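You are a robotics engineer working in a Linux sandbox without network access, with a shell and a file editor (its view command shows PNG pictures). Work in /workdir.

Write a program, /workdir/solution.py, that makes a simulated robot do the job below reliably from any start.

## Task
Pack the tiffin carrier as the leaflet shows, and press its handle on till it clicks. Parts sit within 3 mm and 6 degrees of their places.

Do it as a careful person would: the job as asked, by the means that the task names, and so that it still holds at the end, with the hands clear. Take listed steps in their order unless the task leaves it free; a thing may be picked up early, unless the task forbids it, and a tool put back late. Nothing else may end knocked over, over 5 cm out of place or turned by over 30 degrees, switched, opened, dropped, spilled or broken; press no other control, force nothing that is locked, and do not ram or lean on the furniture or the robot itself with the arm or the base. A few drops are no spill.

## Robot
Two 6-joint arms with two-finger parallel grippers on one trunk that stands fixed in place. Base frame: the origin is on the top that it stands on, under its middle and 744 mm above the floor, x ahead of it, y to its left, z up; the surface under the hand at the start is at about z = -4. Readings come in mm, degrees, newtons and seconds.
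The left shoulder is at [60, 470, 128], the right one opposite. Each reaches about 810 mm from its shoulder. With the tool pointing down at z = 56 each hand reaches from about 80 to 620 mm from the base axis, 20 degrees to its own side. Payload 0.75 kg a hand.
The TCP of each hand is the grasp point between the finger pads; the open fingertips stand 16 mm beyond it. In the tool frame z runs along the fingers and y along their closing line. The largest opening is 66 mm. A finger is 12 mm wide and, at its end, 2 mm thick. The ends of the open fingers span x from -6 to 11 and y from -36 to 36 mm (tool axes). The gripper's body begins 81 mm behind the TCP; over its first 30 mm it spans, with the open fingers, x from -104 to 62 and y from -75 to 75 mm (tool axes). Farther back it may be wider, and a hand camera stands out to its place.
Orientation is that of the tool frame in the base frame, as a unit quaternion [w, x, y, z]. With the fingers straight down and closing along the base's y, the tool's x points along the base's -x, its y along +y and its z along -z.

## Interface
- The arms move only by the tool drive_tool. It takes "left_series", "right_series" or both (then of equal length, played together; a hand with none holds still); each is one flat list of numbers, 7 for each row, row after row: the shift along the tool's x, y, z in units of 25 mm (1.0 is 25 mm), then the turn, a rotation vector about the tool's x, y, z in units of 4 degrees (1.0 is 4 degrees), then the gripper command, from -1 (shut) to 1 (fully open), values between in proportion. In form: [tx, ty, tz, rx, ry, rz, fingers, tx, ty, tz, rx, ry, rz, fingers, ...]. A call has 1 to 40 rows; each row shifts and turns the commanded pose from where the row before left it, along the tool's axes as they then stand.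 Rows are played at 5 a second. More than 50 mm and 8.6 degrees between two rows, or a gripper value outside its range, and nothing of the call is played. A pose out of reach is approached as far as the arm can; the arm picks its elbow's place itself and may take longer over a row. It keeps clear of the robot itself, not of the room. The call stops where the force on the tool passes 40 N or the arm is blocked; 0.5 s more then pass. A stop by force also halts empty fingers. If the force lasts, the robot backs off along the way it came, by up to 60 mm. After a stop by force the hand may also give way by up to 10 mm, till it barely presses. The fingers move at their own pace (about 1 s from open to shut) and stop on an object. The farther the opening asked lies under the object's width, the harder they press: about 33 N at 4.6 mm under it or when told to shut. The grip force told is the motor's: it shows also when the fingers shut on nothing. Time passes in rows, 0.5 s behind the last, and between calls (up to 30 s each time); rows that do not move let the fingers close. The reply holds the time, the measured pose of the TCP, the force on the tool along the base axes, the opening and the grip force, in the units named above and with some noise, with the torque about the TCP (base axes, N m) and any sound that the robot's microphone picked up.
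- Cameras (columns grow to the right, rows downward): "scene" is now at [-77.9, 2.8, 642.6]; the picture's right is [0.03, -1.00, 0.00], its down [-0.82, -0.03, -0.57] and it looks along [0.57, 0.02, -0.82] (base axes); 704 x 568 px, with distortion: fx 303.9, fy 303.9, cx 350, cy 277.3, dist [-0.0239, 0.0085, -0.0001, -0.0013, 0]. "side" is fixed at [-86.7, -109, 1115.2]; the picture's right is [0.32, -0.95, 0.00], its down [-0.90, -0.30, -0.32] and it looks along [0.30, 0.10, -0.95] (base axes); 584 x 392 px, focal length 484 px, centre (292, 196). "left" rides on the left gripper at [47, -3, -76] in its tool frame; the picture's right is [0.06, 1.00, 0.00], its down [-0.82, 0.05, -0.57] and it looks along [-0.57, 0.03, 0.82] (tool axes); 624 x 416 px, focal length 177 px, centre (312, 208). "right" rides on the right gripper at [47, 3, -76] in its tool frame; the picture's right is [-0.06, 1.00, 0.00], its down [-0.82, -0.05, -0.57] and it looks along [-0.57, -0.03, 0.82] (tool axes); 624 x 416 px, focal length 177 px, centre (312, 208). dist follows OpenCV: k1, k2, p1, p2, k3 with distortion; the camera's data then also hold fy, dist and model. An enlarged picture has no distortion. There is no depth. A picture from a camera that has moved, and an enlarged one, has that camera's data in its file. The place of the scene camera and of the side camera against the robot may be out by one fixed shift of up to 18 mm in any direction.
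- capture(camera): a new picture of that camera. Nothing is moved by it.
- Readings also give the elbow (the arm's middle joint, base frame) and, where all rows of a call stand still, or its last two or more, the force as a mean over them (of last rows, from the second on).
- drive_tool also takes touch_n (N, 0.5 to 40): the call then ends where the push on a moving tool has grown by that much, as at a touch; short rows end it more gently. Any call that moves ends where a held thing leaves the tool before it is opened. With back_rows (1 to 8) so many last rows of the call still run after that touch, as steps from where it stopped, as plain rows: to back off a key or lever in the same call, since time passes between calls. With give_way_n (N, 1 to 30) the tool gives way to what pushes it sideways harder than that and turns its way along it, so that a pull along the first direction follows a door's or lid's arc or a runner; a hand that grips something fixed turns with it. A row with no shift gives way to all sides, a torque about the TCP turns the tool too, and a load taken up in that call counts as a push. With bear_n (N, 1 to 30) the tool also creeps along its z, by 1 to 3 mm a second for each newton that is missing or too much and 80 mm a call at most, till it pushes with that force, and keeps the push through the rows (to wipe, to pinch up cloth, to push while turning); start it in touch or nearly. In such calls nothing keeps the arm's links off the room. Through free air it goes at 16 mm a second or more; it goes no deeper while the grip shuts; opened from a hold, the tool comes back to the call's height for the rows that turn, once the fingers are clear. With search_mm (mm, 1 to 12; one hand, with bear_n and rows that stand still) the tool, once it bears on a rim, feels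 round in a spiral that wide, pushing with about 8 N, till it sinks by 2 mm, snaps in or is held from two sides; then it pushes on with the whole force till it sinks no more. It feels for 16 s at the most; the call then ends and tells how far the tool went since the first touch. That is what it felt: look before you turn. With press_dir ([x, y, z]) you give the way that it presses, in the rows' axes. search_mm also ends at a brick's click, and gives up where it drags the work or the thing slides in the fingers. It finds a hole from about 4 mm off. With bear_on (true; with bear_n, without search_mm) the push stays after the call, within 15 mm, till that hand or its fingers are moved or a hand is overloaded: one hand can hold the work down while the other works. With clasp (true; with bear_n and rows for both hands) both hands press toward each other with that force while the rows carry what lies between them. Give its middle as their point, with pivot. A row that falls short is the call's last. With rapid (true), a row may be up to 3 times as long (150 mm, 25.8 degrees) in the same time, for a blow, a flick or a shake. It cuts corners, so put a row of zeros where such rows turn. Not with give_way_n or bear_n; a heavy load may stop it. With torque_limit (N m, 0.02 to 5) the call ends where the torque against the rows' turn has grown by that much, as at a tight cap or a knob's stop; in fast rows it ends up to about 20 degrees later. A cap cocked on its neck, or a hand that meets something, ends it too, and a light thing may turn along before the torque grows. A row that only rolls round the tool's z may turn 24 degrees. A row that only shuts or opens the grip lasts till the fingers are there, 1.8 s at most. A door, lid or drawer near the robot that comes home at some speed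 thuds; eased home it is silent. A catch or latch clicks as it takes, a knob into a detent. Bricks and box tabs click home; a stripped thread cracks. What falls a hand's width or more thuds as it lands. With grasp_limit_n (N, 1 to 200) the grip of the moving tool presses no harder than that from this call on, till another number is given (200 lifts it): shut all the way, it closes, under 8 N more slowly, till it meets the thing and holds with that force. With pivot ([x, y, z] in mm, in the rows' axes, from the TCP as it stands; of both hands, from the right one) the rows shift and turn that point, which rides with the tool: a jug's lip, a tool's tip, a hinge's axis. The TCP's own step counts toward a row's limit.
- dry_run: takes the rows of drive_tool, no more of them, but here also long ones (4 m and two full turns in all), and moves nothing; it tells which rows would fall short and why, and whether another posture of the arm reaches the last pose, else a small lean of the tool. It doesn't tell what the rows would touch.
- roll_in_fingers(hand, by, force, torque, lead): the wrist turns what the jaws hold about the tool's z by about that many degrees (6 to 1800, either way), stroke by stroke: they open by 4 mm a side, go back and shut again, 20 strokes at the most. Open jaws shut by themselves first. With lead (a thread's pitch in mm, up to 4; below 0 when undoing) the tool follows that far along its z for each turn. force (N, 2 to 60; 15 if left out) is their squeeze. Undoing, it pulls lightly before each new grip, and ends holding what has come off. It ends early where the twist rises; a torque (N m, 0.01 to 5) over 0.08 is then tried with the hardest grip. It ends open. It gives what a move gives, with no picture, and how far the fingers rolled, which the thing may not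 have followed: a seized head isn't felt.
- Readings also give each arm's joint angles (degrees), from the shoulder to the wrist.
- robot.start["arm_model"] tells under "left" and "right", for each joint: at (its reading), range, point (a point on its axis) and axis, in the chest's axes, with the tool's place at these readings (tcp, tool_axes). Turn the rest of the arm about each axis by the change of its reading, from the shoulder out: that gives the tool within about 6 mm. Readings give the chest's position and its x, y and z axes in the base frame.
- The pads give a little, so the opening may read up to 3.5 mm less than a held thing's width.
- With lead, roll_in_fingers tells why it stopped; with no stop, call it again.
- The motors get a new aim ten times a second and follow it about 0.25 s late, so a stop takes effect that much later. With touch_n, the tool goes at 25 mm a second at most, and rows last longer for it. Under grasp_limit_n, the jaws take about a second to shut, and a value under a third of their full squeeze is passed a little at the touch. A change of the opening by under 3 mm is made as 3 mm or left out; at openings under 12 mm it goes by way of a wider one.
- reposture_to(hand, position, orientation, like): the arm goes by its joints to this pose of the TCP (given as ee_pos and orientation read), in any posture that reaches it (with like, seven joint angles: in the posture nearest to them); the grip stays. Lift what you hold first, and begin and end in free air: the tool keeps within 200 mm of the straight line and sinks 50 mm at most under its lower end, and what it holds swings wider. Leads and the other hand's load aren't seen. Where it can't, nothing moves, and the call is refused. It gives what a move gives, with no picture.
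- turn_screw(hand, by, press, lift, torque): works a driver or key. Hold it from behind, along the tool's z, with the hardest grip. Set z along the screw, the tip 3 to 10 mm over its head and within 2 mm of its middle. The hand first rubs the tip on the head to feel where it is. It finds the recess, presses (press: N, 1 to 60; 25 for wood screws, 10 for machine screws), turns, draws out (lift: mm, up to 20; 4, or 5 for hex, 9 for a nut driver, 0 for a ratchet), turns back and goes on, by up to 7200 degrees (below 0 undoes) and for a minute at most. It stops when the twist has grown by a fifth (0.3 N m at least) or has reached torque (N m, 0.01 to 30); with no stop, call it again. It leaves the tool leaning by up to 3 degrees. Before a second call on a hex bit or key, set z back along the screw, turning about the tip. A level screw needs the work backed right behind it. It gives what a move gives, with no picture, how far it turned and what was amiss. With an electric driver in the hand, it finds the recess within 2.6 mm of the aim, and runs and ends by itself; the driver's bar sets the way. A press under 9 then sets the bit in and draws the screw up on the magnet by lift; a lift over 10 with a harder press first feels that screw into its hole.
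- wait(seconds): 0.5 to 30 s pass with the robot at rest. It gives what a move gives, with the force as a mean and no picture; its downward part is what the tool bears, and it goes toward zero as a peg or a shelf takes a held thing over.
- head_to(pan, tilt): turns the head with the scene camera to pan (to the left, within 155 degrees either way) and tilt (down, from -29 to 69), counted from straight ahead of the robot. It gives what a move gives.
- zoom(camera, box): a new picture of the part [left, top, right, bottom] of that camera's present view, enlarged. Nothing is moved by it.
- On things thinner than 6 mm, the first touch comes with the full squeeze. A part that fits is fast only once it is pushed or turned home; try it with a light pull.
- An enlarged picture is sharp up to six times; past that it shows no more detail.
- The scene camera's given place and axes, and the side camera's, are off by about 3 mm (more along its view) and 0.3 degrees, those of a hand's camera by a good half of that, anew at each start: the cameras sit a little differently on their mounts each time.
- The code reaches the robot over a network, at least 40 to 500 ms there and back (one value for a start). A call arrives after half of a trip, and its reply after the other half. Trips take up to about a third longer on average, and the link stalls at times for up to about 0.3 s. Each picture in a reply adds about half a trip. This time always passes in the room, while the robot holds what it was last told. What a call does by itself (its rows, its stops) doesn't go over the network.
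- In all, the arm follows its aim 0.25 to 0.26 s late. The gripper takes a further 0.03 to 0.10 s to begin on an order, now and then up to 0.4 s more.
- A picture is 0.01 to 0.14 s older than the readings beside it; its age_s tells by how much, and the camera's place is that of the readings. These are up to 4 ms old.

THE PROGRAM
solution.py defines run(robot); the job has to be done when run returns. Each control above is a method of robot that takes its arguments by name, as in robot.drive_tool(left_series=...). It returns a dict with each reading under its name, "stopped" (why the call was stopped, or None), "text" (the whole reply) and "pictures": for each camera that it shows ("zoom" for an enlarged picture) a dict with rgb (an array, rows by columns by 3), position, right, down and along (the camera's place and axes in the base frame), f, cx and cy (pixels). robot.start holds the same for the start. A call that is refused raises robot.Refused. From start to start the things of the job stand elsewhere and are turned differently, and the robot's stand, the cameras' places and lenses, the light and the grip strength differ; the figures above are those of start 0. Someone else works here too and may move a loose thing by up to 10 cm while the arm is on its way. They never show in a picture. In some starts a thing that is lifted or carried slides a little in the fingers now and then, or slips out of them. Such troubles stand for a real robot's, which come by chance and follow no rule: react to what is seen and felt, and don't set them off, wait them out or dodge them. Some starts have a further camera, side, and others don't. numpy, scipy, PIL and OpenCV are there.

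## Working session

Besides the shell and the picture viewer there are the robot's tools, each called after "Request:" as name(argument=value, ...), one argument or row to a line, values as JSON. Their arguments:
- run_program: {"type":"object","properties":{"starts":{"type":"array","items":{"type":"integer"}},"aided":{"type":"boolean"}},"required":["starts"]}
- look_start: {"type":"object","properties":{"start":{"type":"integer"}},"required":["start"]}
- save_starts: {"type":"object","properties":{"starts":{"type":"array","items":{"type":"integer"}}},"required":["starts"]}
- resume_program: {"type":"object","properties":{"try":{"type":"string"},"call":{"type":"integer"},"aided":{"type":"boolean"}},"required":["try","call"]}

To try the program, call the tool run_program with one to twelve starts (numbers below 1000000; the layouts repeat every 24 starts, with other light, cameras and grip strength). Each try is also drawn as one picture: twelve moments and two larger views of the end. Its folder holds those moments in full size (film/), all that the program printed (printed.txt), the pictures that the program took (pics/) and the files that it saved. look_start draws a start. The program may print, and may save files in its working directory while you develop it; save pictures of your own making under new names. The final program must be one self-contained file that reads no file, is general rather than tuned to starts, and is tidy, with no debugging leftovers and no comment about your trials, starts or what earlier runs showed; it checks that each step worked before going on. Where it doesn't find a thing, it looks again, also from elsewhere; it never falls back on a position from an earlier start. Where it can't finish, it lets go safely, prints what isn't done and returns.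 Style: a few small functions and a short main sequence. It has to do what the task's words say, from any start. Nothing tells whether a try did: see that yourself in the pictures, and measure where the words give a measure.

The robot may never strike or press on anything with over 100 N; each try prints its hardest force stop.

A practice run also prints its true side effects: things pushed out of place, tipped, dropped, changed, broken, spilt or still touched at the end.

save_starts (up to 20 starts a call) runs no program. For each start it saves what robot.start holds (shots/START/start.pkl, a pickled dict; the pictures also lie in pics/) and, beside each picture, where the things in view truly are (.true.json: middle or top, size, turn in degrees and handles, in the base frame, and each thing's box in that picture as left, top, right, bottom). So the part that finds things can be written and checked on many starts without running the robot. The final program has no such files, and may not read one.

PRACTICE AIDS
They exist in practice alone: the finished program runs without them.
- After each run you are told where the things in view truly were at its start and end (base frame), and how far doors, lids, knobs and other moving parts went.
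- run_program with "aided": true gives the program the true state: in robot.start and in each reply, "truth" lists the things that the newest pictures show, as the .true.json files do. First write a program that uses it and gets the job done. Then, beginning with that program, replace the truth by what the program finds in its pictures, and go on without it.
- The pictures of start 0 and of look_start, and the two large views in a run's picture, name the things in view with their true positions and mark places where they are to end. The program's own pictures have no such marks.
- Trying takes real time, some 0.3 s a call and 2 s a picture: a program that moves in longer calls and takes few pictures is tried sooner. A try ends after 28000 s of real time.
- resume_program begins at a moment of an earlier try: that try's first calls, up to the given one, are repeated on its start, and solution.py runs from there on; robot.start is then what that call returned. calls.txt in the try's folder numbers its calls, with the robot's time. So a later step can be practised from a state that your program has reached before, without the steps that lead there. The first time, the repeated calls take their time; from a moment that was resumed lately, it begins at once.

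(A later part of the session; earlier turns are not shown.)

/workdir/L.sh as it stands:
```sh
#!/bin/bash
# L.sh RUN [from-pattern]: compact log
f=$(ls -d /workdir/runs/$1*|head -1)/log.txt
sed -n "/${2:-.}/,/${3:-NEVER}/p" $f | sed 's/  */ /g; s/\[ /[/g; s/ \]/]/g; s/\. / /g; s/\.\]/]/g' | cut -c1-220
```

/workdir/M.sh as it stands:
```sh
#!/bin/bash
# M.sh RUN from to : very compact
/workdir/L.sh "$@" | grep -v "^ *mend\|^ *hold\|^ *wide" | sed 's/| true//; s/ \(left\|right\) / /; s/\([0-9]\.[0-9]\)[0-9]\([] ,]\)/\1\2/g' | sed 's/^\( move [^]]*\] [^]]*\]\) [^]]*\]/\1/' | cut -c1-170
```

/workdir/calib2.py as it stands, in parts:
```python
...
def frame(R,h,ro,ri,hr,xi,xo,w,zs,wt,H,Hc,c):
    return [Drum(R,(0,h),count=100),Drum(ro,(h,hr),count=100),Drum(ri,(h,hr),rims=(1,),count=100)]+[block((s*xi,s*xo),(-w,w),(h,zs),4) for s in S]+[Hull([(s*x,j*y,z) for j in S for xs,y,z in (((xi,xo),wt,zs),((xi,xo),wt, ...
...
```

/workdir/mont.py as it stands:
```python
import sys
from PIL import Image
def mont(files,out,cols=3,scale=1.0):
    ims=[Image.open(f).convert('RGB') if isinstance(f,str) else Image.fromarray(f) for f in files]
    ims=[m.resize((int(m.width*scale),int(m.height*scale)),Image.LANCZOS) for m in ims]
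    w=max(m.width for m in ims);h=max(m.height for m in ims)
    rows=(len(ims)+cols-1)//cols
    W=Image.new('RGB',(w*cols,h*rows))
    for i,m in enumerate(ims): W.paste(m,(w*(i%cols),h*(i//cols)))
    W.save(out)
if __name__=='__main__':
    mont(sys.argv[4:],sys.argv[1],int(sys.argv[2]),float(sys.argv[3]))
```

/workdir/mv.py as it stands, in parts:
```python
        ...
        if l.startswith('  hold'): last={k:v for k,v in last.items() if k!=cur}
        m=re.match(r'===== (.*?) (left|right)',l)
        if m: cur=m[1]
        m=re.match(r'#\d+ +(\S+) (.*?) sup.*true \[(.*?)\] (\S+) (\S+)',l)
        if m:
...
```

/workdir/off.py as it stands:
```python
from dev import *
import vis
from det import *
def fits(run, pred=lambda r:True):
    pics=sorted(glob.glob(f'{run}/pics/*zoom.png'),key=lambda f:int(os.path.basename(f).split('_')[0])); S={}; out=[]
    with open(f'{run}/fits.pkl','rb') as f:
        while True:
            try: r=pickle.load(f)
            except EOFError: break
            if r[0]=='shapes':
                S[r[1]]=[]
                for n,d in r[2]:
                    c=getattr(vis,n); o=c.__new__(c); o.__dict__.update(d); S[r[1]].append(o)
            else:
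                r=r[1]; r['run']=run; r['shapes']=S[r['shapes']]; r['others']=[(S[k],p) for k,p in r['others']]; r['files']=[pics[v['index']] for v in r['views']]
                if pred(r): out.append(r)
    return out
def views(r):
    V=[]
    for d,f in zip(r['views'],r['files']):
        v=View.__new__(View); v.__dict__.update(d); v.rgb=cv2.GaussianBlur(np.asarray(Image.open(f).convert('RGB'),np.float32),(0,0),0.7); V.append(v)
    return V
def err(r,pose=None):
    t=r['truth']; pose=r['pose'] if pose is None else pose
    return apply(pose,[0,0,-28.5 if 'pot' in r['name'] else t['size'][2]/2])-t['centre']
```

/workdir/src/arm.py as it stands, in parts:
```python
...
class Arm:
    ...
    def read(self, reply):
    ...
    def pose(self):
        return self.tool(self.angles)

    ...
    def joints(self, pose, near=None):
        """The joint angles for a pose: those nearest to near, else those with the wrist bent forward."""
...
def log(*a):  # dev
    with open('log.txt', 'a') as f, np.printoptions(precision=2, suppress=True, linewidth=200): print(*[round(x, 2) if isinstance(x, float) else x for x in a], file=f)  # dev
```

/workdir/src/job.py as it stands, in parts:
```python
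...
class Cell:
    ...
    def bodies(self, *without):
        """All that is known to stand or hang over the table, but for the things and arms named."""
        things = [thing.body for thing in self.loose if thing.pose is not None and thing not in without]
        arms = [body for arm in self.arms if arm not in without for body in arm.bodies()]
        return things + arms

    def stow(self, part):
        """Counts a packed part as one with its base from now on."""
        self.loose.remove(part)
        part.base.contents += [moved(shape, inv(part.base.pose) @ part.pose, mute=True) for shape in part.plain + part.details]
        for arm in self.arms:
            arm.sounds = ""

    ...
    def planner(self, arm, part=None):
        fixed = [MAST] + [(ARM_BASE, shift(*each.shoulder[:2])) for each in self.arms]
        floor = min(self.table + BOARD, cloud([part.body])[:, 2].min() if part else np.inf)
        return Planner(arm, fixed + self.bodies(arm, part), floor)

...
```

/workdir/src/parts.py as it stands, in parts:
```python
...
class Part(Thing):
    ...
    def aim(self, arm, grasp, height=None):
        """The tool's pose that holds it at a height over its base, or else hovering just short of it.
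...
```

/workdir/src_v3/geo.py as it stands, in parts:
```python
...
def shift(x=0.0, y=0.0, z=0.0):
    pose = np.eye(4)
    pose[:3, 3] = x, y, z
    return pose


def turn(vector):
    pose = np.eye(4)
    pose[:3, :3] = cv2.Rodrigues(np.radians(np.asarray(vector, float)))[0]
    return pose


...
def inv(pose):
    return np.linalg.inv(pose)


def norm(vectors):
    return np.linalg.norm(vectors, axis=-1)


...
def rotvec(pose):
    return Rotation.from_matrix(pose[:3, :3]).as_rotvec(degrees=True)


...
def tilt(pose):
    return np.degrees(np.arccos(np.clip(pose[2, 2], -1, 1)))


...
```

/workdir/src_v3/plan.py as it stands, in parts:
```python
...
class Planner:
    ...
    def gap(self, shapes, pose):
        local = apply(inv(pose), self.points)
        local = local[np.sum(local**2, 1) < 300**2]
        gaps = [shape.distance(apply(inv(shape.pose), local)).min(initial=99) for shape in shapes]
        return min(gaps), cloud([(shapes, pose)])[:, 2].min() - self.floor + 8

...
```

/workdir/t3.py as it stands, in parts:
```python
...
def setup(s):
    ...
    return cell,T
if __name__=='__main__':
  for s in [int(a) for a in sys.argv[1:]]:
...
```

Request:
run_program(
  starts=[65,66,52,70,71,53,58,63,59,55],
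  aided=true,
)

```text
start 65: the program ran to its end; ended at 553 s after 367 calls; force stops 0; side effects: none; picture: runs/021_start65/film.png
truly, at the start (base frame, mm): tiffin frame middle [392.0, -62.0, 125.0], turned -86.0 degrees; yellow tiffin pot middle [376.0, -465.0, 33.0], turned -105.0 degrees; green tiffin pot middle [423.0, 162.0, 33.0], turned -99.0 degrees; blue tiffin pot middle [413.0, -266.0, 33.0], turned -74.0 degrees; pink tiffin pot middle [237.0, 355.0, 33.0], turned 125.0 degrees; chilli sauce cup middle [427.0, 286.0, 22.0], turned -137.0 degrees; tiffin lid middle [156.0, -233.0, 19.0], turned 77.0 degrees; carrying handle middle [267.0, 167.0, 33.0], turned -9.0 degrees; tiffin parts board middle [350.0, 240.0, 0.0], turned -99.0 degrees; tiffin leaflet middle [627.0, -55.0, 127.0], turned -92.0 degrees; tiffin parts board middle [348.0, -347.0, 0.0], turned -74.0 degrees
truly, at the end (base frame, mm): tiffin frame middle [392.0, -62.0, 125.0], turned -86.0 degrees; yellow tiffin pot middle [393.0, -61.0, 28.0], turned -86.0 degrees; green tiffin pot middle [393.0, -62.0, 78.0], turned -86.0 degrees; blue tiffin pot middle [393.0, -61.0, 128.0], turned -86.0 degrees; pink tiffin pot middle [392.0, -61.0, 178.0], turned 94.0 degrees; chilli sauce cup middle [391.0, -60.0, 178.0], turned 110.0 degrees; tiffin lid middle [391.0, -61.0, 217.0], turned -70.0 degrees; carrying handle middle [392.0, -62.0, 266.0], turned -86.0 degrees; tiffin parts board middle [348.0, -347.0, 0.0], turned -74.0 degrees; tiffin parts board middle [350.0, 240.0, 0.0], turned -99.0 degrees
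The tiffin carrier is packed, and its handle has clicked.

start 66: the program ran to its end; ended at 758 s after 329 calls; force stops 0; side effects: none; picture: runs/021_start66/film.png
truly, at the start (base frame, mm): tiffin frame middle [409.0, -67.0, 128.0], turned -80.0 degrees; yellow tiffin pot middle [412.0, -481.0, 36.0], turned 168.0 degrees; green tiffin pot middle [417.0, 157.0, 36.0], turned -111.0 degrees; blue tiffin pot middle [440.0, -287.0, 36.0], turned -68.0 degrees; pink tiffin pot middle [297.0, 358.0, 36.0], turned 41.0 degrees; chilli sauce cup middle [432.0, 279.0, 25.0], turned 32.0 degrees; tiffin lid middle [195.0, -302.0, 26.0], turned -44.0 degrees; carrying handle middle [265.0, 195.0, 36.0], turned -21.0 degrees; tiffin parts board middle [362.0, 248.0, 3.0], turned -111.0 degrees; tiffin leaflet middle [621.0, -61.0, 131.0], turned -93.0 degrees; tiffin parts board middle [384.0, -375.0, 3.0], turned -68.0 degrees
truly, at the end (base frame, mm): tiffin frame middle [409.0, -67.0, 128.0], turned -80.0 degrees; yellow tiffin pot middle [409.0, -67.0, 31.0], turned 100.0 degrees; green tiffin pot middle [466.0, 138.0, 36.0], turned -136.0 degrees; blue tiffin pot middle [440.0, -287.0, 36.0], turned -68.0 degrees; pink tiffin pot middle [298.0, 358.0, 36.0], turned 41.0 degrees; chilli sauce cup middle [432.0, 279.0, 25.0], turned 32.0 degrees; tiffin lid middle [195.0, -302.0, 26.0], turned -44.0 degrees; carrying handle middle [266.0, 195.0, 36.0], turned -21.0 degrees; tiffin parts board middle [384.0, -375.0, 3.0], turned -68.0 degrees; tiffin parts board middle [362.0, 248.0, 3.0], turned -111.0 degrees
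Setback: the green pot has turned too far in the fingers
Setback: the green pot has turned too far in the fingers
Setback: the green pot has turned too far in the fingers
Setback: the green pot has turned too far in the fingers
Setback: the green pot has turned too far in the fingers
Setback: the green pot has turned too far in the fingers
Setback: the green pot has turned too far in the fingers
Setback: the green pot has turned too far in the fingers
Not done: still to be packed are the green pot, blue pot, sauce cup, pink pot, lid, handle.

start 52: the program ran to its end; ended at 742 s after 405 calls; force stops 0; side effects: none; picture: runs/021_start52/film.png
truly, at the start (base frame, mm): tiffin frame middle [368.0, -76.0, 130.0], turned -96.0 degrees; yellow tiffin pot middle [278.0, -471.0, 38.0], turned 35.0 degrees; green tiffin pot middle [395.0, 139.0, 38.0], turned -95.0 degrees; blue tiffin pot middle [417.0, -280.0, 38.0], turned -75.0 degrees; pink tiffin pot middle [273.0, 331.0, 38.0], turned -24.0 degrees; chilli sauce cup middle [402.0, 324.0, 26.0], turned -170.0 degrees; tiffin lid middle [171.0, -279.0, 27.0], turned -16.0 degrees; carrying handle middle [139.0, 22.0, 10.0], turned 89.0 degrees; tiffin parts board middle [316.0, 211.0, 4.0], turned -95.0 degrees; tiffin leaflet middle [598.0, -84.0, 132.0], turned -88.0 degrees; tiffin parts board middle [350.0, -359.0, 4.0], turned -75.0 degrees
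truly, at the end (base frame, mm): tiffin frame middle [369.0, -76.0, 130.0], turned -96.0 degrees; yellow tiffin pot middle [369.0, -75.0, 33.0], turned -96.0 degrees; green tiffin pot middle [369.0, -76.0, 83.0], turned -96.0 degrees; blue tiffin pot middle [370.0, -76.0, 133.0], turned -95.0 degrees; pink tiffin pot middle [368.0, -76.0, 183.0], turned -95.0 degrees; chilli sauce cup middle [368.0, -75.0, 183.0], turned 81.0 degrees; tiffin lid middle [369.0, -77.0, 222.0], turned -112.0 degrees; carrying handle middle [369.0, -76.0, 271.0], turned 84.0 degrees; tiffin parts board middle [350.0, -359.0, 4.0], turned -75.0 degrees; tiffin parts board middle [316.0, 211.0, 4.0], turned -95.0 degrees
Setback: the right arm was stopped: stopped in row 6 (right hand): the held thing left the tool; the commanded pose is now the measured one
The tiffin carrier is packed, and its handle has clicked.

start 70: the program ran to its end; ended at 676 s after 368 calls; force stops 0; side effects: none; picture: runs/021_start70/film.png
truly, at the start (base frame, mm): tiffin frame middle [406.0, 16.0, 124.0], turned -100.0 degrees; yellow tiffin pot middle [338.0, -335.0, 32.0], turned 152.0 degrees; green tiffin pot middle [436.0, 217.0, 32.0], turned -113.0 degrees; blue tiffin pot middle [393.0, -159.0, 32.0], turned -89.0 degrees; pink tiffin pot middle [282.0, 433.0, 32.0], turned -49.0 degrees; chilli sauce cup middle [503.0, 388.0, 21.0], turned -18.0 degrees; tiffin lid middle [144.0, -113.0, 21.0], turned 179.0 degrees; carrying handle middle [183.0, 251.0, 10.0], turned 79.0 degrees; tiffin parts board middle [309.0, -221.0, -1.0], turned -89.0 degrees; tiffin parts board middle [382.0, 310.0, -1.0], turned -113.0 degrees; tiffin leaflet middle [626.0, -27.0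, 126.0], turned -97.0 degrees
truly, at the end (base frame, mm): tiffin frame middle [407.0, 17.0, 124.0], turned -101.0 degrees; yellow tiffin pot middle [408.0, 17.0, 27.0], turned 79.0 degrees; green tiffin pot middle [408.0, 16.0, 77.0], turned -101.0 degrees; blue tiffin pot middle [407.0, 17.0, 127.0], turned -100.0 degrees; pink tiffin pot middle [407.0, 17.0, 177.0], turned 79.0 degrees; chilli sauce cup middle [406.0, 16.0, 178.0], turned 121.0 degrees; tiffin lid middle [407.0, 16.0, 217.0], turned 18.0 degrees; carrying handle middle [407.0, 17.0, 265.0], turned 80.0 degrees; tiffin parts board middle [383.0, 310.0, -1.0], turned -113.0 degrees; tiffin parts board middle [309.0, -221.0, -1.0], turned -89.0 degrees
The tiffin carrier is packed, and its handle has clicked.

start 71: the program ran to its end; ended at 709 s after 407 calls; force stops 0; side effects: none; picture: runs/021_start71/film.png
truly, at the start (base frame, mm): tiffin frame middle [372.0, -48.0, 129.0], turned -90.0 degrees; yellow tiffin pot middle [341.0, -440.0, 37.0], turned 12.0 degrees; green tiffin pot middle [420.0, 171.0, 37.0], turned -100.0 degrees; blue tiffin pot middle [401.0, -267.0, 37.0], turned -73.0 degrees; pink tiffin pot middle [176.0, 330.0, 34.0], turned -84.0 degrees; chilli sauce cup middle [491.0, 269.0, 26.0], turned -32.0 degrees; tiffin lid middle [221.0, -289.0, 27.0], turned -163.0 degrees; carrying handle middle [264.0, 179.0, 37.0], turned -10.0 degrees; tiffin parts board middle [348.0, 251.0, 4.0], turned -100.0 degrees; tiffin parts board middle [338.0, -350.0, 4.0], turned -73.0 degrees; tiffin leaflet middle [620.0, -12.0, 131.0], turned -90.0 degrees
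truly, at the end (base frame, mm): tiffin frame middle [373.0, -48.0, 129.0], turned -91.0 degrees; yellow tiffin pot middle [373.0, -47.0, 32.0], turned 90.0 degrees; green tiffin pot middle [374.0, -48.0, 82.0], turned -91.0 degrees; blue tiffin pot middle [374.0, -47.0, 132.0], turned -90.0 degrees; pink tiffin pot middle [373.0, -47.0, 182.0], turned 89.0 degrees; chilli sauce cup middle [373.0, -46.0, 183.0], turned 134.0 degrees; tiffin lid middle [372.0, -46.0, 222.0], turned 59.0 degrees; carrying handle middle [373.0, -48.0, 270.0], turned -91.0 degrees; tiffin parts board middle [338.0, -350.0, 4.0], turned -73.0 degrees; tiffin parts board middle [348.0, 251.0, 4.0], turned -100.0 degrees
Setback: the right arm was stopped: stopped in row 9 (right hand): the held thing left the tool; the commanded pose is now the measured one
The tiffin carrier is packed, and its handle has clicked.

start 53: the program ran to its end; ended at 864 s after 464 calls; force stops 0; side effects: none; picture: runs/021_start53/film.png
truly, at the start (base frame, mm): tiffin frame middle [371.0, -80.0, 129.0], turned -91.0 degrees; yellow tiffin pot middle [248.0, -477.0, 37.0], turned -65.0 degrees; green tiffin pot middle [451.0, 145.0, 37.0], turned -104.0 degrees; blue tiffin pot middle [410.0, -371.0, 37.0], turned 140.0 degrees; pink tiffin pot middle [535.0, 317.0, 37.0], turned -89.0 degrees; chilli sauce cup middle [490.0, 2.0, 15.0], turned -87.0 degrees; tiffin lid middle [200.0, -252.0, 26.0], turned 13.0 degrees; carrying handle middle [296.0, 163.0, 37.0], turned -14.0 degrees; tiffin parts board middle [384.0, 228.0, 3.0], turned -104.0 degrees; tiffin parts board middle [351.0, -348.0, 3.0], turned -80.0 degrees; tiffin leaflet middle [621.0, -85.0, 131.0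], turned -91.0 degrees
truly, at the end (base frame, mm): tiffin frame middle [372.0, -79.0, 129.0], turned -91.0 degrees; yellow tiffin pot middle [372.0, -80.0, 32.0], turned 89.0 degrees; green tiffin pot middle [372.0, -79.0, 82.0], turned -91.0 degrees; blue tiffin pot middle [372.0, -78.0, 132.0], turned 90.0 degrees; pink tiffin pot middle [372.0, -79.0, 182.0], turned -91.0 degrees; chilli sauce cup middle [372.0, -78.0, 182.0], turned -72.0 degrees; tiffin lid middle [372.0, -80.0, 221.0], turned -136.0 degrees; carrying handle middle [372.0, -79.0, 270.0], turned -91.0 degrees; tiffin parts board middle [351.0, -348.0, 3.0], turned -80.0 degrees; tiffin parts board middle [384.0, 228.0, 3.0], turned -104.0 degrees
Setback: the green pot has turned too far in the fingers
Setback: the left arm was stopped: stopped in row 8 (left hand): the held thing left the tool; the commanded pose is now the measured one
The tiffin carrier is packed, and its handle has clicked.

start 58: the program ran to its end; ended at 790 s after 396 calls; force stops 0; side effects: none; picture: runs/021_start58/film.png
truly, at the start (base frame, mm): tiffin frame middle [376.0, 60.0, 125.0], turned -70.0 degrees; yellow tiffin pot middle [427.0, -310.0, 33.0], turned -164.0 degrees; green tiffin pot middle [415.0, 290.0, 33.0], turned -102.0 degrees; blue tiffin pot middle [432.0, -158.0, 33.0], turned -75.0 degrees; pink tiffin pot middle [295.0, 497.0, 33.0], turned 83.0 degrees; chilli sauce cup middle [496.0, 439.0, 21.0], turned -76.0 degrees; tiffin lid middle [221.0, -257.0, 22.0], turned 113.0 degrees; carrying handle middle [259.0, 302.0, 33.0], turned -12.0 degrees; tiffin parts board middle [365.0, -238.0, -1.0], turned -75.0 degrees; tiffin parts board middle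 [345.0, 371.0, -1.0], turned -102.0 degrees; tiffin leaflet middle [608.0, 96.0, 127.0], turned -90.0 degrees
truly, at the end (base frame, mm): tiffin frame middle [377.0, 60.0, 125.0], turned -70.0 degrees; yellow tiffin pot middle [378.0, 60.0, 28.0], turned 110.0 degrees; green tiffin pot middle [377.0, 61.0, 78.0], turned -71.0 degrees; blue tiffin pot middle [378.0, 61.0, 128.0], turned -70.0 degrees; pink tiffin pot middle [377.0, 61.0, 178.0], turned -70.0 degrees; chilli sauce cup middle [375.0, 60.0, 178.0], turned 109.0 degrees; tiffin lid middle [376.0, 61.0, 217.0], turned 4.0 degrees; carrying handle middle [377.0, 60.0, 266.0], turned -70.0 degrees; tiffin parts board middle [345.0, 371.0, -1.0], turned -102.0 degrees; tiffin parts board middle [365.0, -238.0, -1.0], turned -75.0 degrees
Setback: the green pot is not where it was
The tiffin carrier is packed, and its handle has clicked.

start 63: the program ran to its end; ended at 748 s after 381 calls; force stops 0; side effects: none; picture: runs/021_start63/film.png
truly, at the start (base frame, mm): tiffin frame middle [357.0, 86.0, 130.0], turned -87.0 degrees; yellow tiffin pot middle [242.0, -332.0, 38.0], turned 167.0 degrees; green tiffin pot middle [404.0, 327.0, 38.0], turned -92.0 degrees; blue tiffin pot middle [342.0, -85.0, 38.0], turned -63.0 degrees; pink tiffin pot middle [302.0, 486.0, 38.0], turned 169.0 degrees; chilli sauce cup middle [417.0, 431.0, 27.0], turned -88.0 degrees; tiffin lid middle [196.0, -121.0, 28.0], turned -169.0 degrees; carrying handle middle [248.0, 313.0, 38.0], turned -2.0 degrees; tiffin parts board middle [335.0, -196.0, 5.0], turned -68.0 degrees; tiffin parts board middle [322.0, 395.0, 5.0], turned -92.0 degrees
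truly, at the end (base frame, mm): tiffin frame middle [357.0, 86.0, 130.0], turned -87.0 degrees; yellow tiffin pot middle [357.0, 86.0, 33.0], turned -87.0 degrees; green tiffin pot middle [357.0, 86.0, 83.0], turned -88.0 degrees; blue tiffin pot middle [358.0, 87.0, 133.0], turned -86.0 degrees; pink tiffin pot middle [358.0, 86.0, 183.0], turned 94.0 degrees; chilli sauce cup middle [359.0, 85.0, 183.0], turned -145.0 degrees; tiffin lid middle [357.0, 85.0, 222.0], turned 144.0 degrees; carrying handle middle [357.0, 86.0, 271.0], turned 93.0 degrees; tiffin parts board middle [322.0, 395.0, 5.0], turned -92.0 degrees; tiffin parts board middle [335.0, -196.0, 5.0], turned -68.0 degrees
The tiffin carrier is packed, and its handle has clicked.

start 59: the program ran to its end; ended at 661 s after 392 calls; force stops 0; side effects: none; picture: runs/021_start59/film.png
truly, at the start (base frame, mm): tiffin frame middle [355.0, -95.0, 122.0], turned -97.0 degrees; yellow tiffin pot middle [254.0, -498.0, 30.0], turned 49.0 degrees; green tiffin pot middle [401.0, 122.0, 30.0], turned -101.0 degrees; blue tiffin pot middle [392.0, -299.0, 30.0], turned -82.0 degrees; pink tiffin pot middle [238.0, 319.0, 30.0], turned 71.0 degrees; chilli sauce cup middle [398.0, 239.0, 18.0], turned -124.0 degrees; tiffin lid middle [220.0, -307.0, 19.0], turned 167.0 degrees; carrying handle middle [245.0, 131.0, 30.0], turned -11.0 degrees; tiffin parts board middle [329.0, 202.0, -4.0], turned -101.0 degrees; tiffin parts board middle [317.0, -371.0, -4.0], turned -82.0 degrees; tiffin leaflet middle [589.0, -66.0, 124.0], turned -89.0 degrees
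truly, at the end (base frame, mm): tiffin frame middle [355.0, -93.0, 122.0], turned -97.0 degrees; yellow tiffin pot middle [355.0, -93.0, 25.0], turned -96.0 degrees; green tiffin pot middle [356.0, -94.0, 75.0], turned -97.0 degrees; blue tiffin pot middle [355.0, -94.0, 125.0], turned -97.0 degrees; pink tiffin pot middle [355.0, -95.0, 175.0], turned -97.0 degrees; chilli sauce cup middle [355.0, -94.0, 175.0], turned 77.0 degrees; tiffin lid middle [356.0, -95.0, 214.0], turned -140.0 degrees; carrying handle middle [355.0, -93.0, 263.0], turned 83.0 degrees; tiffin parts board middle [317.0, -371.0, -4.0], turned -82.0 degrees; tiffin parts board middle [330.0, 202.0, -4.0], turned -101.0 degrees
Setback: the blue pot is not where it was
The tiffin carrier is packed, and its handle has clicked.

start 55: the program ran to its end; ended at 889 s after 497 calls; force stops 0; side effects: none; picture: runs/021_start55/film.png
truly, at the start (base frame, mm): tiffin frame middle [393.0, 67.0, 130.0], turned -73.0 degrees; yellow tiffin pot middle [274.0, -378.0, 38.0], turned -98.0 degrees; green tiffin pot middle [391.0, 307.0, 38.0], turned -105.0 degrees; blue tiffin pot middle [469.0, -260.0, 38.0], turned -136.0 degrees; pink tiffin pot middle [234.0, 530.0, 38.0], turned -140.0 degrees; chilli sauce cup middle [388.0, 467.0, 27.0], turned -50.0 degrees; tiffin lid middle [202.0, -150.0, 28.0], turned -95.0 degrees; carrying handle middle [236.0, 328.0, 38.0], turned -15.0 degrees; tiffin parts board middle [377.0, -209.0, 5.0], turned -72.0 degrees; tiffin parts board middle [326.0, 392.0, 5.0], turned -105.0 degrees
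truly, at the end (base frame, mm): tiffin frame middle [394.0, 69.0, 130.0], turned -73.0 degrees; yellow tiffin pot middle [394.0, 69.0, 33.0], turned 108.0 degrees; green tiffin pot middle [395.0, 70.0, 83.0], turned -73.0 degrees; blue tiffin pot middle [394.0, 70.0, 133.0], turned -72.0 degrees; pink tiffin pot middle [394.0, 71.0, 183.0], turned 107.0 degrees; chilli sauce cup middle [393.0, 71.0, 183.0], turned 177.0 degrees; tiffin lid middle [394.0, 69.0, 222.0], turned 161.0 degrees; carrying handle middle [394.0, 69.0, 271.0], turned -73.0 degrees; tiffin parts board middle [326.0, 392.0, 5.0], turned -105.0 degrees; tiffin parts board middle [377.0, -209.0, 5.0], turned -72.0 degrees
Setback: the lid is not seen over the frame
Setback: the lid is not seen over the frame
The tiffin carrier is packed, and its handle has clicked.
```

```bash
cd /workdir && ./L.sh 021_start66 "===== green" | grep "=====\|inhand\|misfit\|travel left \[3[0-9.]* -" | cut -c1-170 | head -34;  ./L.sh 021_start66 | grep "mend left" | sed -n '3,6p'; ./L.sh 021_start53 "===== green" "TROUBLE"| grep "=====\|inhand\|misfit\|travel left \[3[0-9.]* -" | cut -c1-170 | head -8
```

```text
===== green pot left 0.52 lean 54.0 [-38.75 36.91 -1] up True
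travel left [369.96 -79.42 342.42] risk 0.08 [-37.46 -1.27 124.49 -75.48 20.31 89.83] [-64.31 25.47 47.27 13.18 54.83 -15.08]
 misfit [-10.85 -12.01 348.04] [10.03 -3.77 -20.55]
 inhand [-37.06 32.7 -1.46] [-4.44 -1.3 2.89] [-4.82 -9.66 -0.88]
===== green pot left 0.53 lean 54.0 [-38.75 36.91 -1] up True
travel left [369.49 -78.64 343.69] risk 0.07 [-35.83 0.09 123.01 -75.45 23.43 91.33] [-64.31 25.27 47.4 12.57 54.69 -14.93]
 misfit [-11.74 -12.35 346.99] [7.5 -2.07 -21.52]
 inhand [-37.59 32.4 -0.45] [-4.28 -0.66 2.06] [-3.29 -6.77 -1.72]
===== green pot left 0.54 lean 54.0 [-38.75 36.91 -1] up True
travel left [370.38 -79.38 343.82] risk 0.08 [-34.55 1.41 121.21 -74.11 26.13 91.82] [-64.36 25.57 47 12.77 54.69 -15.03]
 misfit [-12.68 -12.59 348.05] [7.17 -1.96 -21.63]
 inhand [-37.91 32.27 -0.49] [-3.49 -1 2.17] [-2.97 -6.44 -1.61]
===== green pot left 0.62 lean 54.0 [-38.75 36.91 -1] up True
travel left [369.81 -79.34 343.43] risk 0.08 [-31.55 3.5 118.18 -70.6 33.81 94.59] [-64.48 25.91 46.29 12.7 55.41 -14.83]
 misfit [-12.08 -10.85 347.82] [6.21 -1.52 -21.39]
 inhand [-37.78 32.18 -0.73] [-4.06 -1.24 2.02] [-2.31 -5.92 -1.76]
===== green pot left 0.57 lean 54.0 [-38.75 36.91 -1] up True
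travel left [369.46 -79.2 343.39] risk 0.08 [-30.9 4.59 117.26 -71.89 35.16 96.19] [-64.41 25.48 47.16 12.54 54.72 -14.94]
 misfit [-12.24 -9.18 347.49] [7.57 -2.52 -21.29]
 inhand [-37.82 33.1 -0.46] [-3.65 -1.06 1.92] [-3.41 -7.01 -1.61]
===== green pot left 0.5 lean 54.0 [-38.75 36.91 -1] up True
travel left [369.87 -79.87 344.52] risk 0.08 [-30.32 5.83 115.29 -70.76 35.87 95.62] [-64.43 25.65 46.72 12.54 54.86 -14.7]
 misfit [-12.74 -12.58 347.41] [7.13 -2.11 -22.01]
 inhand [-38.1 32.65 -0.31] [-3.55 -1.46 2.83] [-3.03 -6.57 -1.73]
===== green pot left 0.47 lean 54.0 [-38.75 36.91 -1] up True
travel left [369.21 -79.96 344.07] risk 0.08 [-29.58 7.49 113.58 -70.6 38.05 96.31] [-64.66 25.69 46.8 13.1 54.85 -15.2]
 misfit [-10.91 -11.43 348.73] [7.02 -1.29 -20.9]
 inhand [-37.89 32.95 0.3] [-4.07 -1.63 1.93] [-2.25 -6.29 -1.38]
===== green pot left 0.48 lean 54.0 [-38.75 36.91 -1] up True
travel left [370 -79.2 344.07] risk 0.08 [-25.35 11.69 107.78 -65.83 52.11 101.69] [-64.59 25.46 47.26 13.22 54.45 -15.38]
 misfit [-12.15 -8.66 348.79] [8.41 -4.56 -21.84]
 inhand [-38.58 32.04 0.49] [-3.42 -0.65 1.04] [-5.27 -7.83 -2.44]
 mend left [0.26 0.08 0.01 3.81 -0.43 -1.01] [-0.01 -4.24 -3.02] [-0.15 0.01 -0.05]
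 mend left [-0.36 0.11 0.12 4.33 -0.42 -1.59] [3.26 -2.99 -2.65] [0.67 0.49 0.13]
 mend left [-0.68 0.17 0.1 4.54 -0.42 -1.88] [4.89 -1.29 -2.25] [0.66 0.21 0.16]
 mend left [-0.8 0.2 0.1 4.62 -0.43 -1.99] [5.89 -1.22 -2] [0.25 0.29 0.06]
===== green pot left 0.55 lean 48.0 [-38.75 36.91 -1] up True
travel left [325.98 -86.72 354.65] risk 0.1 [-40.76 3.99 114.71 -38.67 18.21 46.75] [-65.97 25.27 43.63 2.97 62.78 -3.48]
 misfit [9.14 10.75 344.01] [-2.89 1.83 -24.21]
 inhand [-40.1 33.18 2.04] [-1.19 -0.9 0.8] [-3.39 -1.82 -4.37]
===== green pot left 0.51 lean 54.0 [-38.75 36.91 -1] up True
travel left [326.71 -87.02 350.94] risk 0.07 [-40.04 4.68 117.43 -72.11 13.64 81.01] [-66.1 20.21 55.7 3.73 50.14 -4.31]
 misfit [13.85 10.58 347.19] [-4.87 0.29 -21.71]
 inhand [-40.08 33.52 -0.93] [-1.34 0.76 2.36] [-2.42 -4.22 -1.99]
```

```bash
cd /workdir && ./M.sh 021_start55 "===== lid" "===== handle" | grep -v "move\|base frame" | cut -c1-150 | head -70
```

```text
===== lid 0.4 lean 50.0 [3.0 -2.5 37.6] up True
travel [266.7 207.5 382.5] risk 0.0 [-0.5 -11.1 88.4 -1.2 102.6 -0.6] [-50.7 -18.9 86.9 1.7 74.9 -2.6]
#143 sight frame sup 0.5 [(488, 0.59)] [0.6 -1.3 -1.4] [-0.1 -0.1 0.3]  [394 69 130] -73.0 0 err [-11.2 9.9 -0.9] 0.3
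travel [238.0 -178.8 88.7] risk 0.1 [-2.1 -14.6 91.8 1.1 102.7 -2.5] [31.8 12.2 117.3 48.5 77.2 -131.3]
#144 sight lid sup 0.7 [(198, 0.74)] [-1.3 0.7 -1.1] [-0.0 -0.5 0.0]  [202 -150 28] -95.0 0 err [-6.6 7.3 -2.9] -85.0
#145 sight lid sup 0.6 [(188, 0.71)] [-0.2 0.6 0.2] [0.0 -0.1 -0.0]  [202 -150 28] -95.0 0 err [-8.2 7.6 -3.8] -85.0
#146 sight frame sup 0.6 [(194, 0.63), (262, 0.62)] [1.8 -1.0 0.2] [0.1 0.2 -0.0]  [394 69 130] -73.0 0 err [-10.4 9.4 -1.6] 0.1
travel [373.2 61.8 336.5] risk 0.1 [40.7 5.8 117.2 50.4 75.8 -121.1] [64.3 27.1 43.0 -19.5 64.5 24.4]
#147 track lid sup 0.3 [(153, 0.38)]  [387 57 320] 165.0 1 err [-10.3 9 -2.7] -84.4
 misfit [8.6 -11.1 301.7] [-0.4 -1.5 3.6]
 inhand [2.8 -2.5 34.4] [-0.8 -0.7 2.4] [-1.0 -0.1 0]
#149 track lid sup 0.3 [(139, 0.37)]  [396 66 294] 161.0 2 err [-10.4 9.7 -2.7] -84.2
 misfit [1.5 0.4 275.7] [0.1 0.6 -0.2]
 inhand [2.0 -2.3 33.6] [-0.4 -0.5 0.8] [0.4 0.0 -0]
#151 track lid sup 0.3 [(139, 0.35)]  [395 69 293] 161.0 1 err [-9.2 8.8 -3.4] -84.1
TROUBLE the lid is not seen over the frame
#152 inspect leaflet sup 0.7 [(383, 0.72)] 1  [601 132 132] -83.0 0 err [-45.4 5.2 -20.1] 86.3
travel [195.6 -144.0 125.1] risk 0.0 [64.5 26.7 44.6 -19.8 63.5 25.0] [40.4 5.8 117.4 50.9 76.0 -121.3]
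travel [330 470 300] risk 0.1 [-51.8 -18.6 86.7 3.2 75.3 -3.3] [-1.6 -11.4 88.2 0.0 103.0 -1.8]
travel [330 -470 300] risk 0.1 [31.3 13.6 117.4 49.1 76.4 -133.8] [-1.5 -13.9 90.7 -0.0 103.8 -1.7]
#153 inspect frame sup 0.6 [(617, 0.68)] 1  [394 69 130] -73.0 0 err [-9.7 8.5 -2] 0.1
#154 inspect lid sup 0.6 [(206, 0.66)] 0.8714487  [204 -147 28] -96.0 0 err [-8.7 7.4 -3.7] -84.2
===== lid 0.4 lean 50.0 [3.0 -2.5 37.6] up True
travel [266.6 207.5 382.5] risk 0.1 [-1.0 -11.3 88.6 -1.1 102.5 -1.2] [-50.9 -19.4 87.1 1.9 75.1 -3.1]
#155 sight frame sup 0.6 [(489, 0.61)] [-1.6 0.5 -0.1] [-0.1 -0.1 0.0]  [394 69 130] -73.0 0 err [-9.3 7.8 -2.3] 0.0
travel [239.7 -176.9 88.5] risk 0.1 [-2.9 -14.0 90.9 1.1 104 -2.8] [31.7 12.2 116.7 48.1 77.1 -130.8]
#156 sight lid sup 0.6 [(199, 0.73)] [0.1 -0.8 -0.8] [-0 0.0 0.0]  [204 -147 28] -96.0 0 err [-8.8 8.3 -2.8] -84.2
#157 sight lid sup 0.6 [(187, 0.71)] [-0.1 0.6 0.8] [0.0 -0.0 -0.0]  [204 -147 28] -96.0 0 err [-8.6 6.7 -4.5] -84.2
#158 sight frame sup 0.6 [(195, 0.66), (260, 0.64)] [0.9 -0.5 0.5] [0.0 0.1 -0.0]  [394 69 130] -73.0 0 err [-10.1 9 -2.2] 0.1
travel [374.8 62.2 337.6] risk 0.1 [40.7 5.9 116.6 50.6 76.0 -120.9] [64.2 27.3 42.5 -19.7 64.4 24.5]
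#159 track lid sup 0.3 [(149, 0.37)]  [389 56 318] 164.0 1 err [-10.1 9.9 -3.2] -83.6
 misfit [9.3 -9.0 299.3] [-0.2 -1.9 3.3]
 inhand [2.2 -1.1 34.9] [-0.4 -0.7 3.1] [-0.9 -0.5 0.0]
#161 track lid sup 0.3 [(137, 0.34)]  [395 68 293] 161.0 1 err [-10.4 9.4 -1.8] -83.9
TROUBLE the lid is not seen over the frame
travel [197.6 -140.8 126.2] risk 0.0 [64.3 26.5 45.0 -19.8 62.5 26.2] [40.6 6.3 116.4 51.1 76.3 -120.4]
travel [330 470 300] risk 0.1 [-51.8 -19.4 87.2 3.2 75.6 -3.7] [-1.6 -11.2 88.0 -0.0 103.0 -1.8]
travel [330 -470 300] risk 0.1 [31.4 13.9 116.2 48.9 77.8 -132.4] [-1.6 -13.9 90.6 0.0 103.8 -1.6]
#162 inspect frame sup 0.6 [(621, 0.68)] 1  [394 69 130] -73.0 0 err [-9.8 8.5 -2] 0.1
#163 inspect lid sup 0.6 [(206, 0.68)] 0.8589311  [207 -148 28] -95.0 0 err [-8.6 8.3 -3.5] -85.0
===== lid 0.4 lean 50.0 [3.0 -2.5 37.6] up True
travel [266.7 207.5 382.5] risk 0.1 [-1.3 -10.7 88.2 -1.0 102.6 -1.5] [-50.7 -19.3 87.1 1.6 75.1 -2.8]
#164 sight frame sup 0.5 [(488, 0.6)] [-2.3 1.2 -0.0] [-0.2 -0.2 -0.0]  [394 69 130] -73.0 0 err [-9 7.4 -2.8] -0.1
travel [242.9 -176.9 88.7] risk 0.1 [-2.5 -14.0 90.6 0.7 104.0 -2.0] [31.6 12.7 115.9 47.8 77.6 -130.6]
#165 sight lid sup 0.7 [(198, 0.75)] [0 -0.3 -0.4] [-0.0 0.1 0.0]  [207 -148 28] -95.0 0 err [-8.6 8.9 -2.9] -85.0
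#166 sight lid sup 0.6 [(187, 0.72)] [-0.0 0.3 0.7] [0.0 -0.1 -0.0]  [207 -148 28] -95.0 0 err [-8.5 7.9 -4.3] -85.0
#167 sight frame sup 0.6 [(194, 0.68), (260, 0.63)] [2.3 -1.0 -0.0] [0.2 0.2 0.0]  [394 69 130] -73.0 0 err [-10.6 9.6 -1.3] 0.2
travel [374.4 61.3 336.5] risk 0.1 [40.3 6.6 116.0 50.4 76.6 -121.3] [64.1 27.0 43.3 -19.4 64.1 24.6]
#168 track lid sup 0.3 [(151, 0.38)]  [389 54 319] 164.0 1 err [-10.4 9.6 -3.2] -83.7
 misfit [11.7 -10.1 300.3] [-0.7 -2.0 3.2]
 inhand [3.0 -1.6 33.7] [-0.3 -0.9 3.2] [-1.0 -0.2 0.0]
#170 track lid sup 0.3 [(140, 0.36)]  [395 67 296] 161.0 2 err [-10.6 9.9 -2.5] -84.2
 misfit [0 -0.3 277.9] [0.2 0.5 -0.2]
 inhand [3.2 -1.6 33.2] [-0.0 0.4 0.5] [0.3 0.1 0]
#172 track lid sup 0.5 [(122, 0.63)]  [394 67 244] 161.0 1 err [-8.2 7.8 -2.6] -84.0
 misfit [2.0 0.2 225.8] [-0.6 1.3 0.0]
 inhand [1.1 -3.6 30.7] [1.1 -1.9 2.5] [0.9 0.8 -0.0]
#174 track lid sup 0.6 [(117, 0.7)]  [392 71 233] 161.0 1 err [-8.7 7.6 -2.5] -83.7
 misfit [-1.4 -1.0 214.9] [-0.6 -0.4 0.2]
 inhand [1.8 -3.5 33.7] [-0.0 0.5 -3.0] [-0.1 0.0 0]
#176 track lid sup 0.5 [(118, 0.62)]  [393 69 243] 161.0 0 err [-8.5 7.1 -2.4] -84.1
 misfit [0.9 -0.5 225.0] [-0.0 0.2 -0.1]
 inhand [1.8 -3.0 33.5] [-0.5 0.2 0.2] [0.1 0.1 -0]
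 push [2.0 1.6 2.2] [0.3 -0.4 0.0] [0.0 -0.3 0.6 0.2 0.1 0.0] [2.2, 5.4, 9.0] 24.4
#178 track lid sup 0.5 [(111, 0.54)]  [395 72 222] 161.0 0 err [-9 8.4 -3] -83.9
 misfit [-2.2 2.5 203.4] [1.0 -1 0.1]
 inhand [3.1 -1.6 34.3] [-0.5 1.0 -0.8] [-0.9 -0.8 -0.0]
#180 track lid sup 0.4 [(110, 0.51)]  [394 69 224] 161.0 2 err [-9.5 8.9 -3] -84.1
 misfit [-0.7 0.0 205.4] [-0.1 0.0 -0.0]
 inhand [3.2 -1.7 33.8] [0.0 -0.0 0.5] [-0.1 0.1 0]
```

```bash
cd /workdir && n=$(grep "track green" runs/021_start66/log.txt | head -1 | cut -d' ' -f1 | tr -d '#'); echo $n; python3 mont.py a.png 3 0.7 runs/021_start55/ov_{147,151,172}.jpg runs/021_start66/ov_0{$((n-3)),$((n-2)),$n}.jpg; ./L.sh 021_start66 "===== green" "TROUBLE" | head -30 | cut -c1-170
```

```text
46
===== green pot left 0.52 lean 54.0 [-38.75 36.91 -1] up True
travel right [374.89 -228.33 378.91] risk 0.12 [-4.42 -17.7 93.69 1.64 103.97 -4.04] [22.98 -8.55 76.8 28.56 87.02 -47.23]
#42 sight frame sup 0.65 [(615, 0.66)] [-2.66 -1.28 1.72] [0.24 -0.37 0.18] | true [409 -67 128] -80.0 0 err [12 7.3 -6.5] 0.4
 mend right [0.89 -0.07 -0.06 -2.21 -0.09 0.01] [11.5 9.04 -6] [0.09 -0.04 0.12]
travel left [354.01 191.66 101.41] risk 0.11 [2.23 -15.09 92.6 -1.93 102.65 2.32] [-30.34 -3.37 137.51 -96.2 26.38 117.93]
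#43 sight green pot sup 0.72 [(302, 0.74)] [-0.78 -1.44 -1.02] [1.48 0.79 0.38] | true [417 157 36] -111.0 0 err [13.4 9.7 -0.9] 1.1
 mend left [-0.36 0.11 0.12 4.33 -0.42 -1.59] [3.26 -2.99 -2.65] [0.67 0.49 0.13]
 move left [-0.49 0.64 -0.76] [0.45 0.33 -0.1] [0.03 -0.07 -0.13 1.7 -0.32 -1.62] [-7.4, 7.1, 1.0]
#44 sight green pot sup 0.62 [(274, 0.63)] [-0.27 -0.01 -0.13] [0.31 -0.18 0.12] | true [417 157 36] -111.0 0 err [11.1 7.4 -3.2] 0.0
 mend left [-0.68 0.17 0.1 4.54 -0.42 -1.88] [4.89 -1.29 -2.25] [0.66 0.21 0.16]
 move left [1.07 0.79 -1.04] [-0.03 0.01 0.04] [0.23 0.22 -0.02 -0.14 0.23 0.29] [-5.9, 6.9, 3.3]
 move left [0.22 -0.18 -1.4] [0.15 -0.01 -0.02] [-0.04 0.24 -0.07 -0.23 -0.05 0.32] [-1.5, 2.1, 2.0]
 hold 6.4 33.2 192.4
 move left [-4.55 0.26 -6.37] [0.44 0.69 -0.57] [-0.18 0.26 0.69 -0.43 0.32 0.62] [0.2, -2.2, -9.8]
 move left [1.29 0.97 0.78] [-0.04 0.09 0] [0.32 -0 -0.18 0.51 0.36 -0.42] [0.9, 0.8, -8.3]
 hold 3.6 33.2 196.8
#45 sight frame sup 0.62 [(255, 0.65), (265, 0.64)] [-0.41 -0.32 -0.82] [0.05 -0.09 -0.08] | true [409 -67 128] -80.0 0 err [11 7.3 -3.1] 0.1
 mend right [0.92 -0.12 -0.07 -2.23 -0.08 0.08] [11.4 8.74 -7.22] [0.1 -0.11 0.02]
travel left [369.96 -79.42 342.42] risk 0.08 [-37.46 -1.27 124.49 -75.48 20.31 89.83] [-64.31 25.47 47.27 13.18 54.83 -15.08]
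 hold 3.6 32.7 205.0
 wide 0.67 0.67 [-0 -0.22 0.06]
#46 track green pot sup 0.67 [(268, 0.66)] | true [400 -59 318] -101.0 11 err [11.2 5.2 -4] 0.4
#47 base frame sup 0.65 [(31, 0.68), (536, 0.66)] [-0.09 -0.1 -0] [0 -0 0.06] | true [409 -67 128] -80.0 0 err [10.9 7.2 -3.6] 0.1
 misfit [-10.85 -12.01 348.04] [10.03 -3.77 -20.55]
 inhand [-37.06 32.7 -1.46] [-4.44 -1.3 2.89] [-4.82 -9.66 -0.88]
TROUBLE the green pot has turned too far in the fingers
===== green pot left 0.53 lean 54.0 [-38.75 36.91 -1] up True
travel right [374.93 -228.36 378.91] risk 0.13 [-2.58 -17.16 93 1.31 104.19 -2.79] [23.17 -7.69 75.66 28.31 87.6 -46.96]
#50 sight frame sup 0.63 [(617, 0.64)] [-1.65 -3.49 -0.68] [0.1 -0.56 0.21] | true [409 -67 128] -80.0 0 err [11.5 8.5 -4.6] 0.3
 mend right [0.96 -0.28 -0.02 -2.22 -0.09 0.2] [10.58 5.33 -8.6] [0.16 -0.59 0.19]
```

View /workdir/a.png

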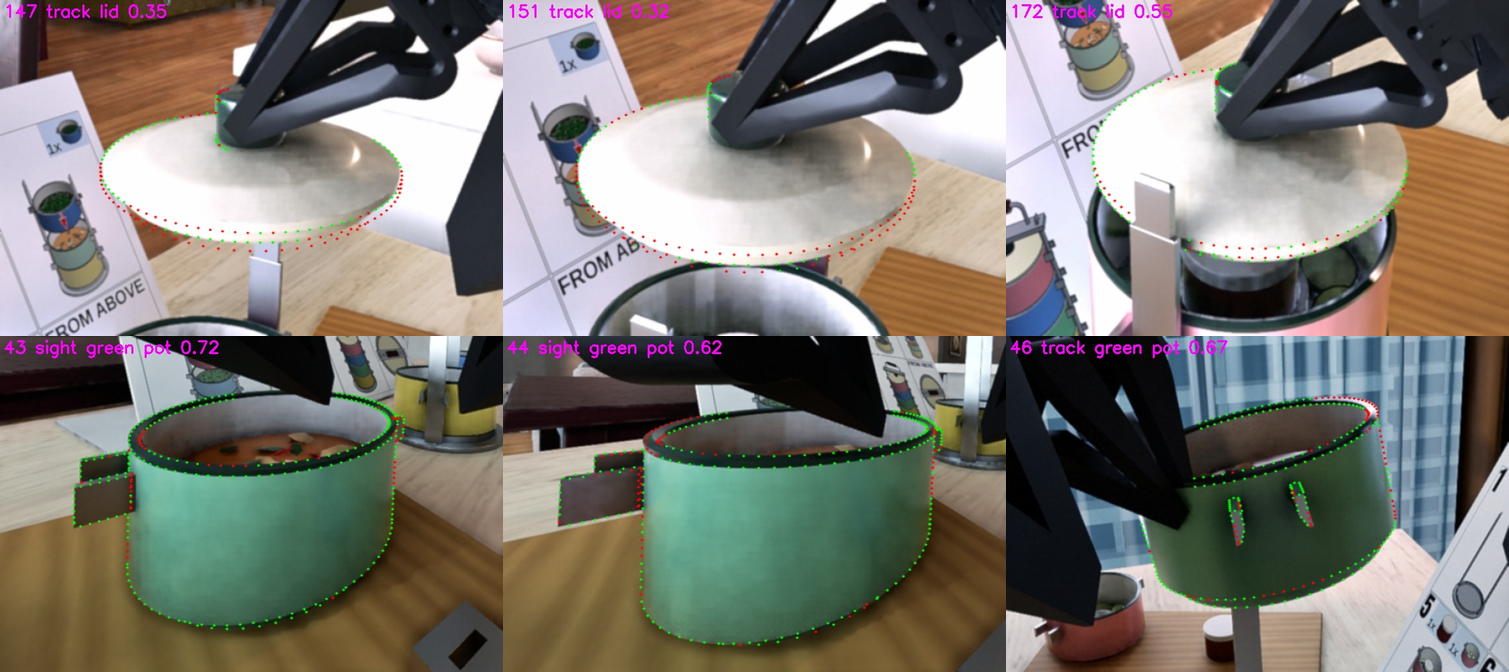

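```bash
cd /workdir && cat > t16.py <<'E'
from t3 import *
from off import fits
def state(run,n):
    F=fits(run); r=[x for x in F if x['n']==n][0]; b=[x for x in F if x['n']==n+1][0]
    cell,T=setup(int(run.split('start')[1])%24 if int(run.split('start')[1])%24!=6 else 30)
    import re
    L=open(run+'/log.txt').read().split(f'#{n} ')[0].split('\n'); side=re.search(r'(left|right)',[l for l in L if l.startswith('=====')][-1])[1]
    arm=cell.arms[side=='right']; m=[np.array(x.split(),float) for x in re.findall(r'\[(.*?)\]',[l for l in L if 'mend '+side in l][-1])]
    arm.offsets,arm.shift,arm.skew=m[0],shift(*m[1]),turn(m[2])
    part=[p for p in cell.parts if p.name==r['name']][0]; cell.frame.pose=b['pose']
    for p in cell.parts[:cell.parts.index(part)]: p.pose=p.base.pose@shift(z=p.seat); cell.stow(p)
    tool=r['others'][-4+2*(side=='right')][1]; arm.angles=arm.joints(tool); part.pose=r['pose']; arm.load=part; arm.hold=inv(tool)@part.pose
    arm.other.angles=arm.other.joints(r['others'][-2-2*(side=='right')][1])
    spin=min(part.turns,key=lambda s:norm(rotvec(inv(cell.frame.pose@s)@part.pose)))
    return cell,arm,part,spin
if __name__=='__main__':
  for a in sys.argv[1:]:
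    run,n=a.split(':'); cell,arm,part,spin=state('runs/'+run,int(n)); P=cell.planner(arm,part)
    for z in (*part.stops,part.seat):
        t=part.aim(arm,spin@inv(arm.hold),z); q=arm.joints(t)
        print(a,round(z),q.round(),'lean',round(180-tilt(t)),np.round([P.gap(*b) for b in arm.bodies(q,part.width)]).ravel())
E
for r in 021_start66 021_start53 018_start41 017_start42; do grep -B5 "turned too far" runs/$r/log.txt | grep " track " | cut -d' ' -f1 | tr '\n' ' '; echo; done; python3 t16.py 021_start66:46 021_start66:54 018_start41:46 017_start42:65
```

```text
#46 #54 #62 #70 #78 #86 #94 #102 
#48 
#46 
#65 #79 
021_start66:46 325 [-64.  46.  11.  13.  80. -21.] lean 44 [ 62. 298.  99. 274.]
021_start66:46 291 [-66.  50.  11.  22.  80. -34.] lean 44 [ 32. 265.  99. 256.]
021_start66:46 251 [-66.  43.  31.  24.  68. -39.] lean 44 [ 17. 230.  99. 280.]
021_start66:46 188 [-66.  40.  49.  27.  55. -46.] lean 44 [  8. 168.  99. 294.]
021_start66:46 126 [-66.  41.  59.  32.  45. -53.] lean 44 [  7. 105.  89. 232.]
021_start66:46 112 [-66.  42.  61.  33.  43. -55.] lean 44 [  7.  91.  88. 217.]
021_start66:54 325 [-65.  46.  11.  16.  78. -22.] lean 47 [ 60. 304.  99. 273.]
021_start66:54 291 [-67.  50.  11.  25.  78. -35.] lean 47 [ 31. 269.  99. 254.]
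021_start66:54 251 [-67.  41.  36.  28.  64. -42.] lean 47 [ 16. 231.  99. 289.]
021_start66:54 188 [-67.  39.  52.  32.  52. -50.] lean 47 [ 10. 169.  99. 292.]
021_start66:54 126 [-67.  41.  61.  38.  43. -59.] lean 47 [  9. 106.  96. 225.]
021_start66:54 112 [-67.  41.  62.  39.  42. -61.] lean 47 [ 10.  92.  96. 210.]
018_start41:46 325 [-67.  45.  11.  11.  83. -14.] lean 41 [ 62. 302.  99. 282.]
018_start41:46 291 [-69.  49.  11.  20.  83. -27.] lean 41 [ 31. 268.  99. 264.]
018_start41:46 251 [-69.  40.  37.  22.  67. -33.] lean 41 [ 18. 230.  99. 301.]
018_start41:46 188 [-69.  37.  54.  25.  54. -39.] lean 41 [ 15. 168.  99. 304.]
018_start41:46 126 [-69.  39.  63.  29.  45. -45.] lean 41 [ 15. 105.  93. 238.]
018_start41:46 112 [-69.  40.  64.  30.  43. -47.] lean 41 [ 14.  91.  91. 223.]
017_start42:65 325 [-64.  31.  42.  19.  57. -23.] lean 53 [ 59. 304.  99. 328.]
017_start42:65 291 [-67.  36.  40.  31.  60. -38.] lean 53 [ 33. 270.  99. 309.]
017_start42:65 251 [-67.  34.  52.  35.  52. -45.] lean 53 [ 19. 230.  99. 315.]
017_start42:65 188 [-67.  35.  63.  41.  43. -54.] lean 53 [  2. 167.  97. 271.]
017_start42:65 126 [-67.  38.  70.  50.  36. -65.] lean 53 [  2. 105.  89. 206.]
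017_start42:65 112 [-67.  39.  71.  52.  35. -68.] lean 53 [  1.  91.  89. 191.]
```

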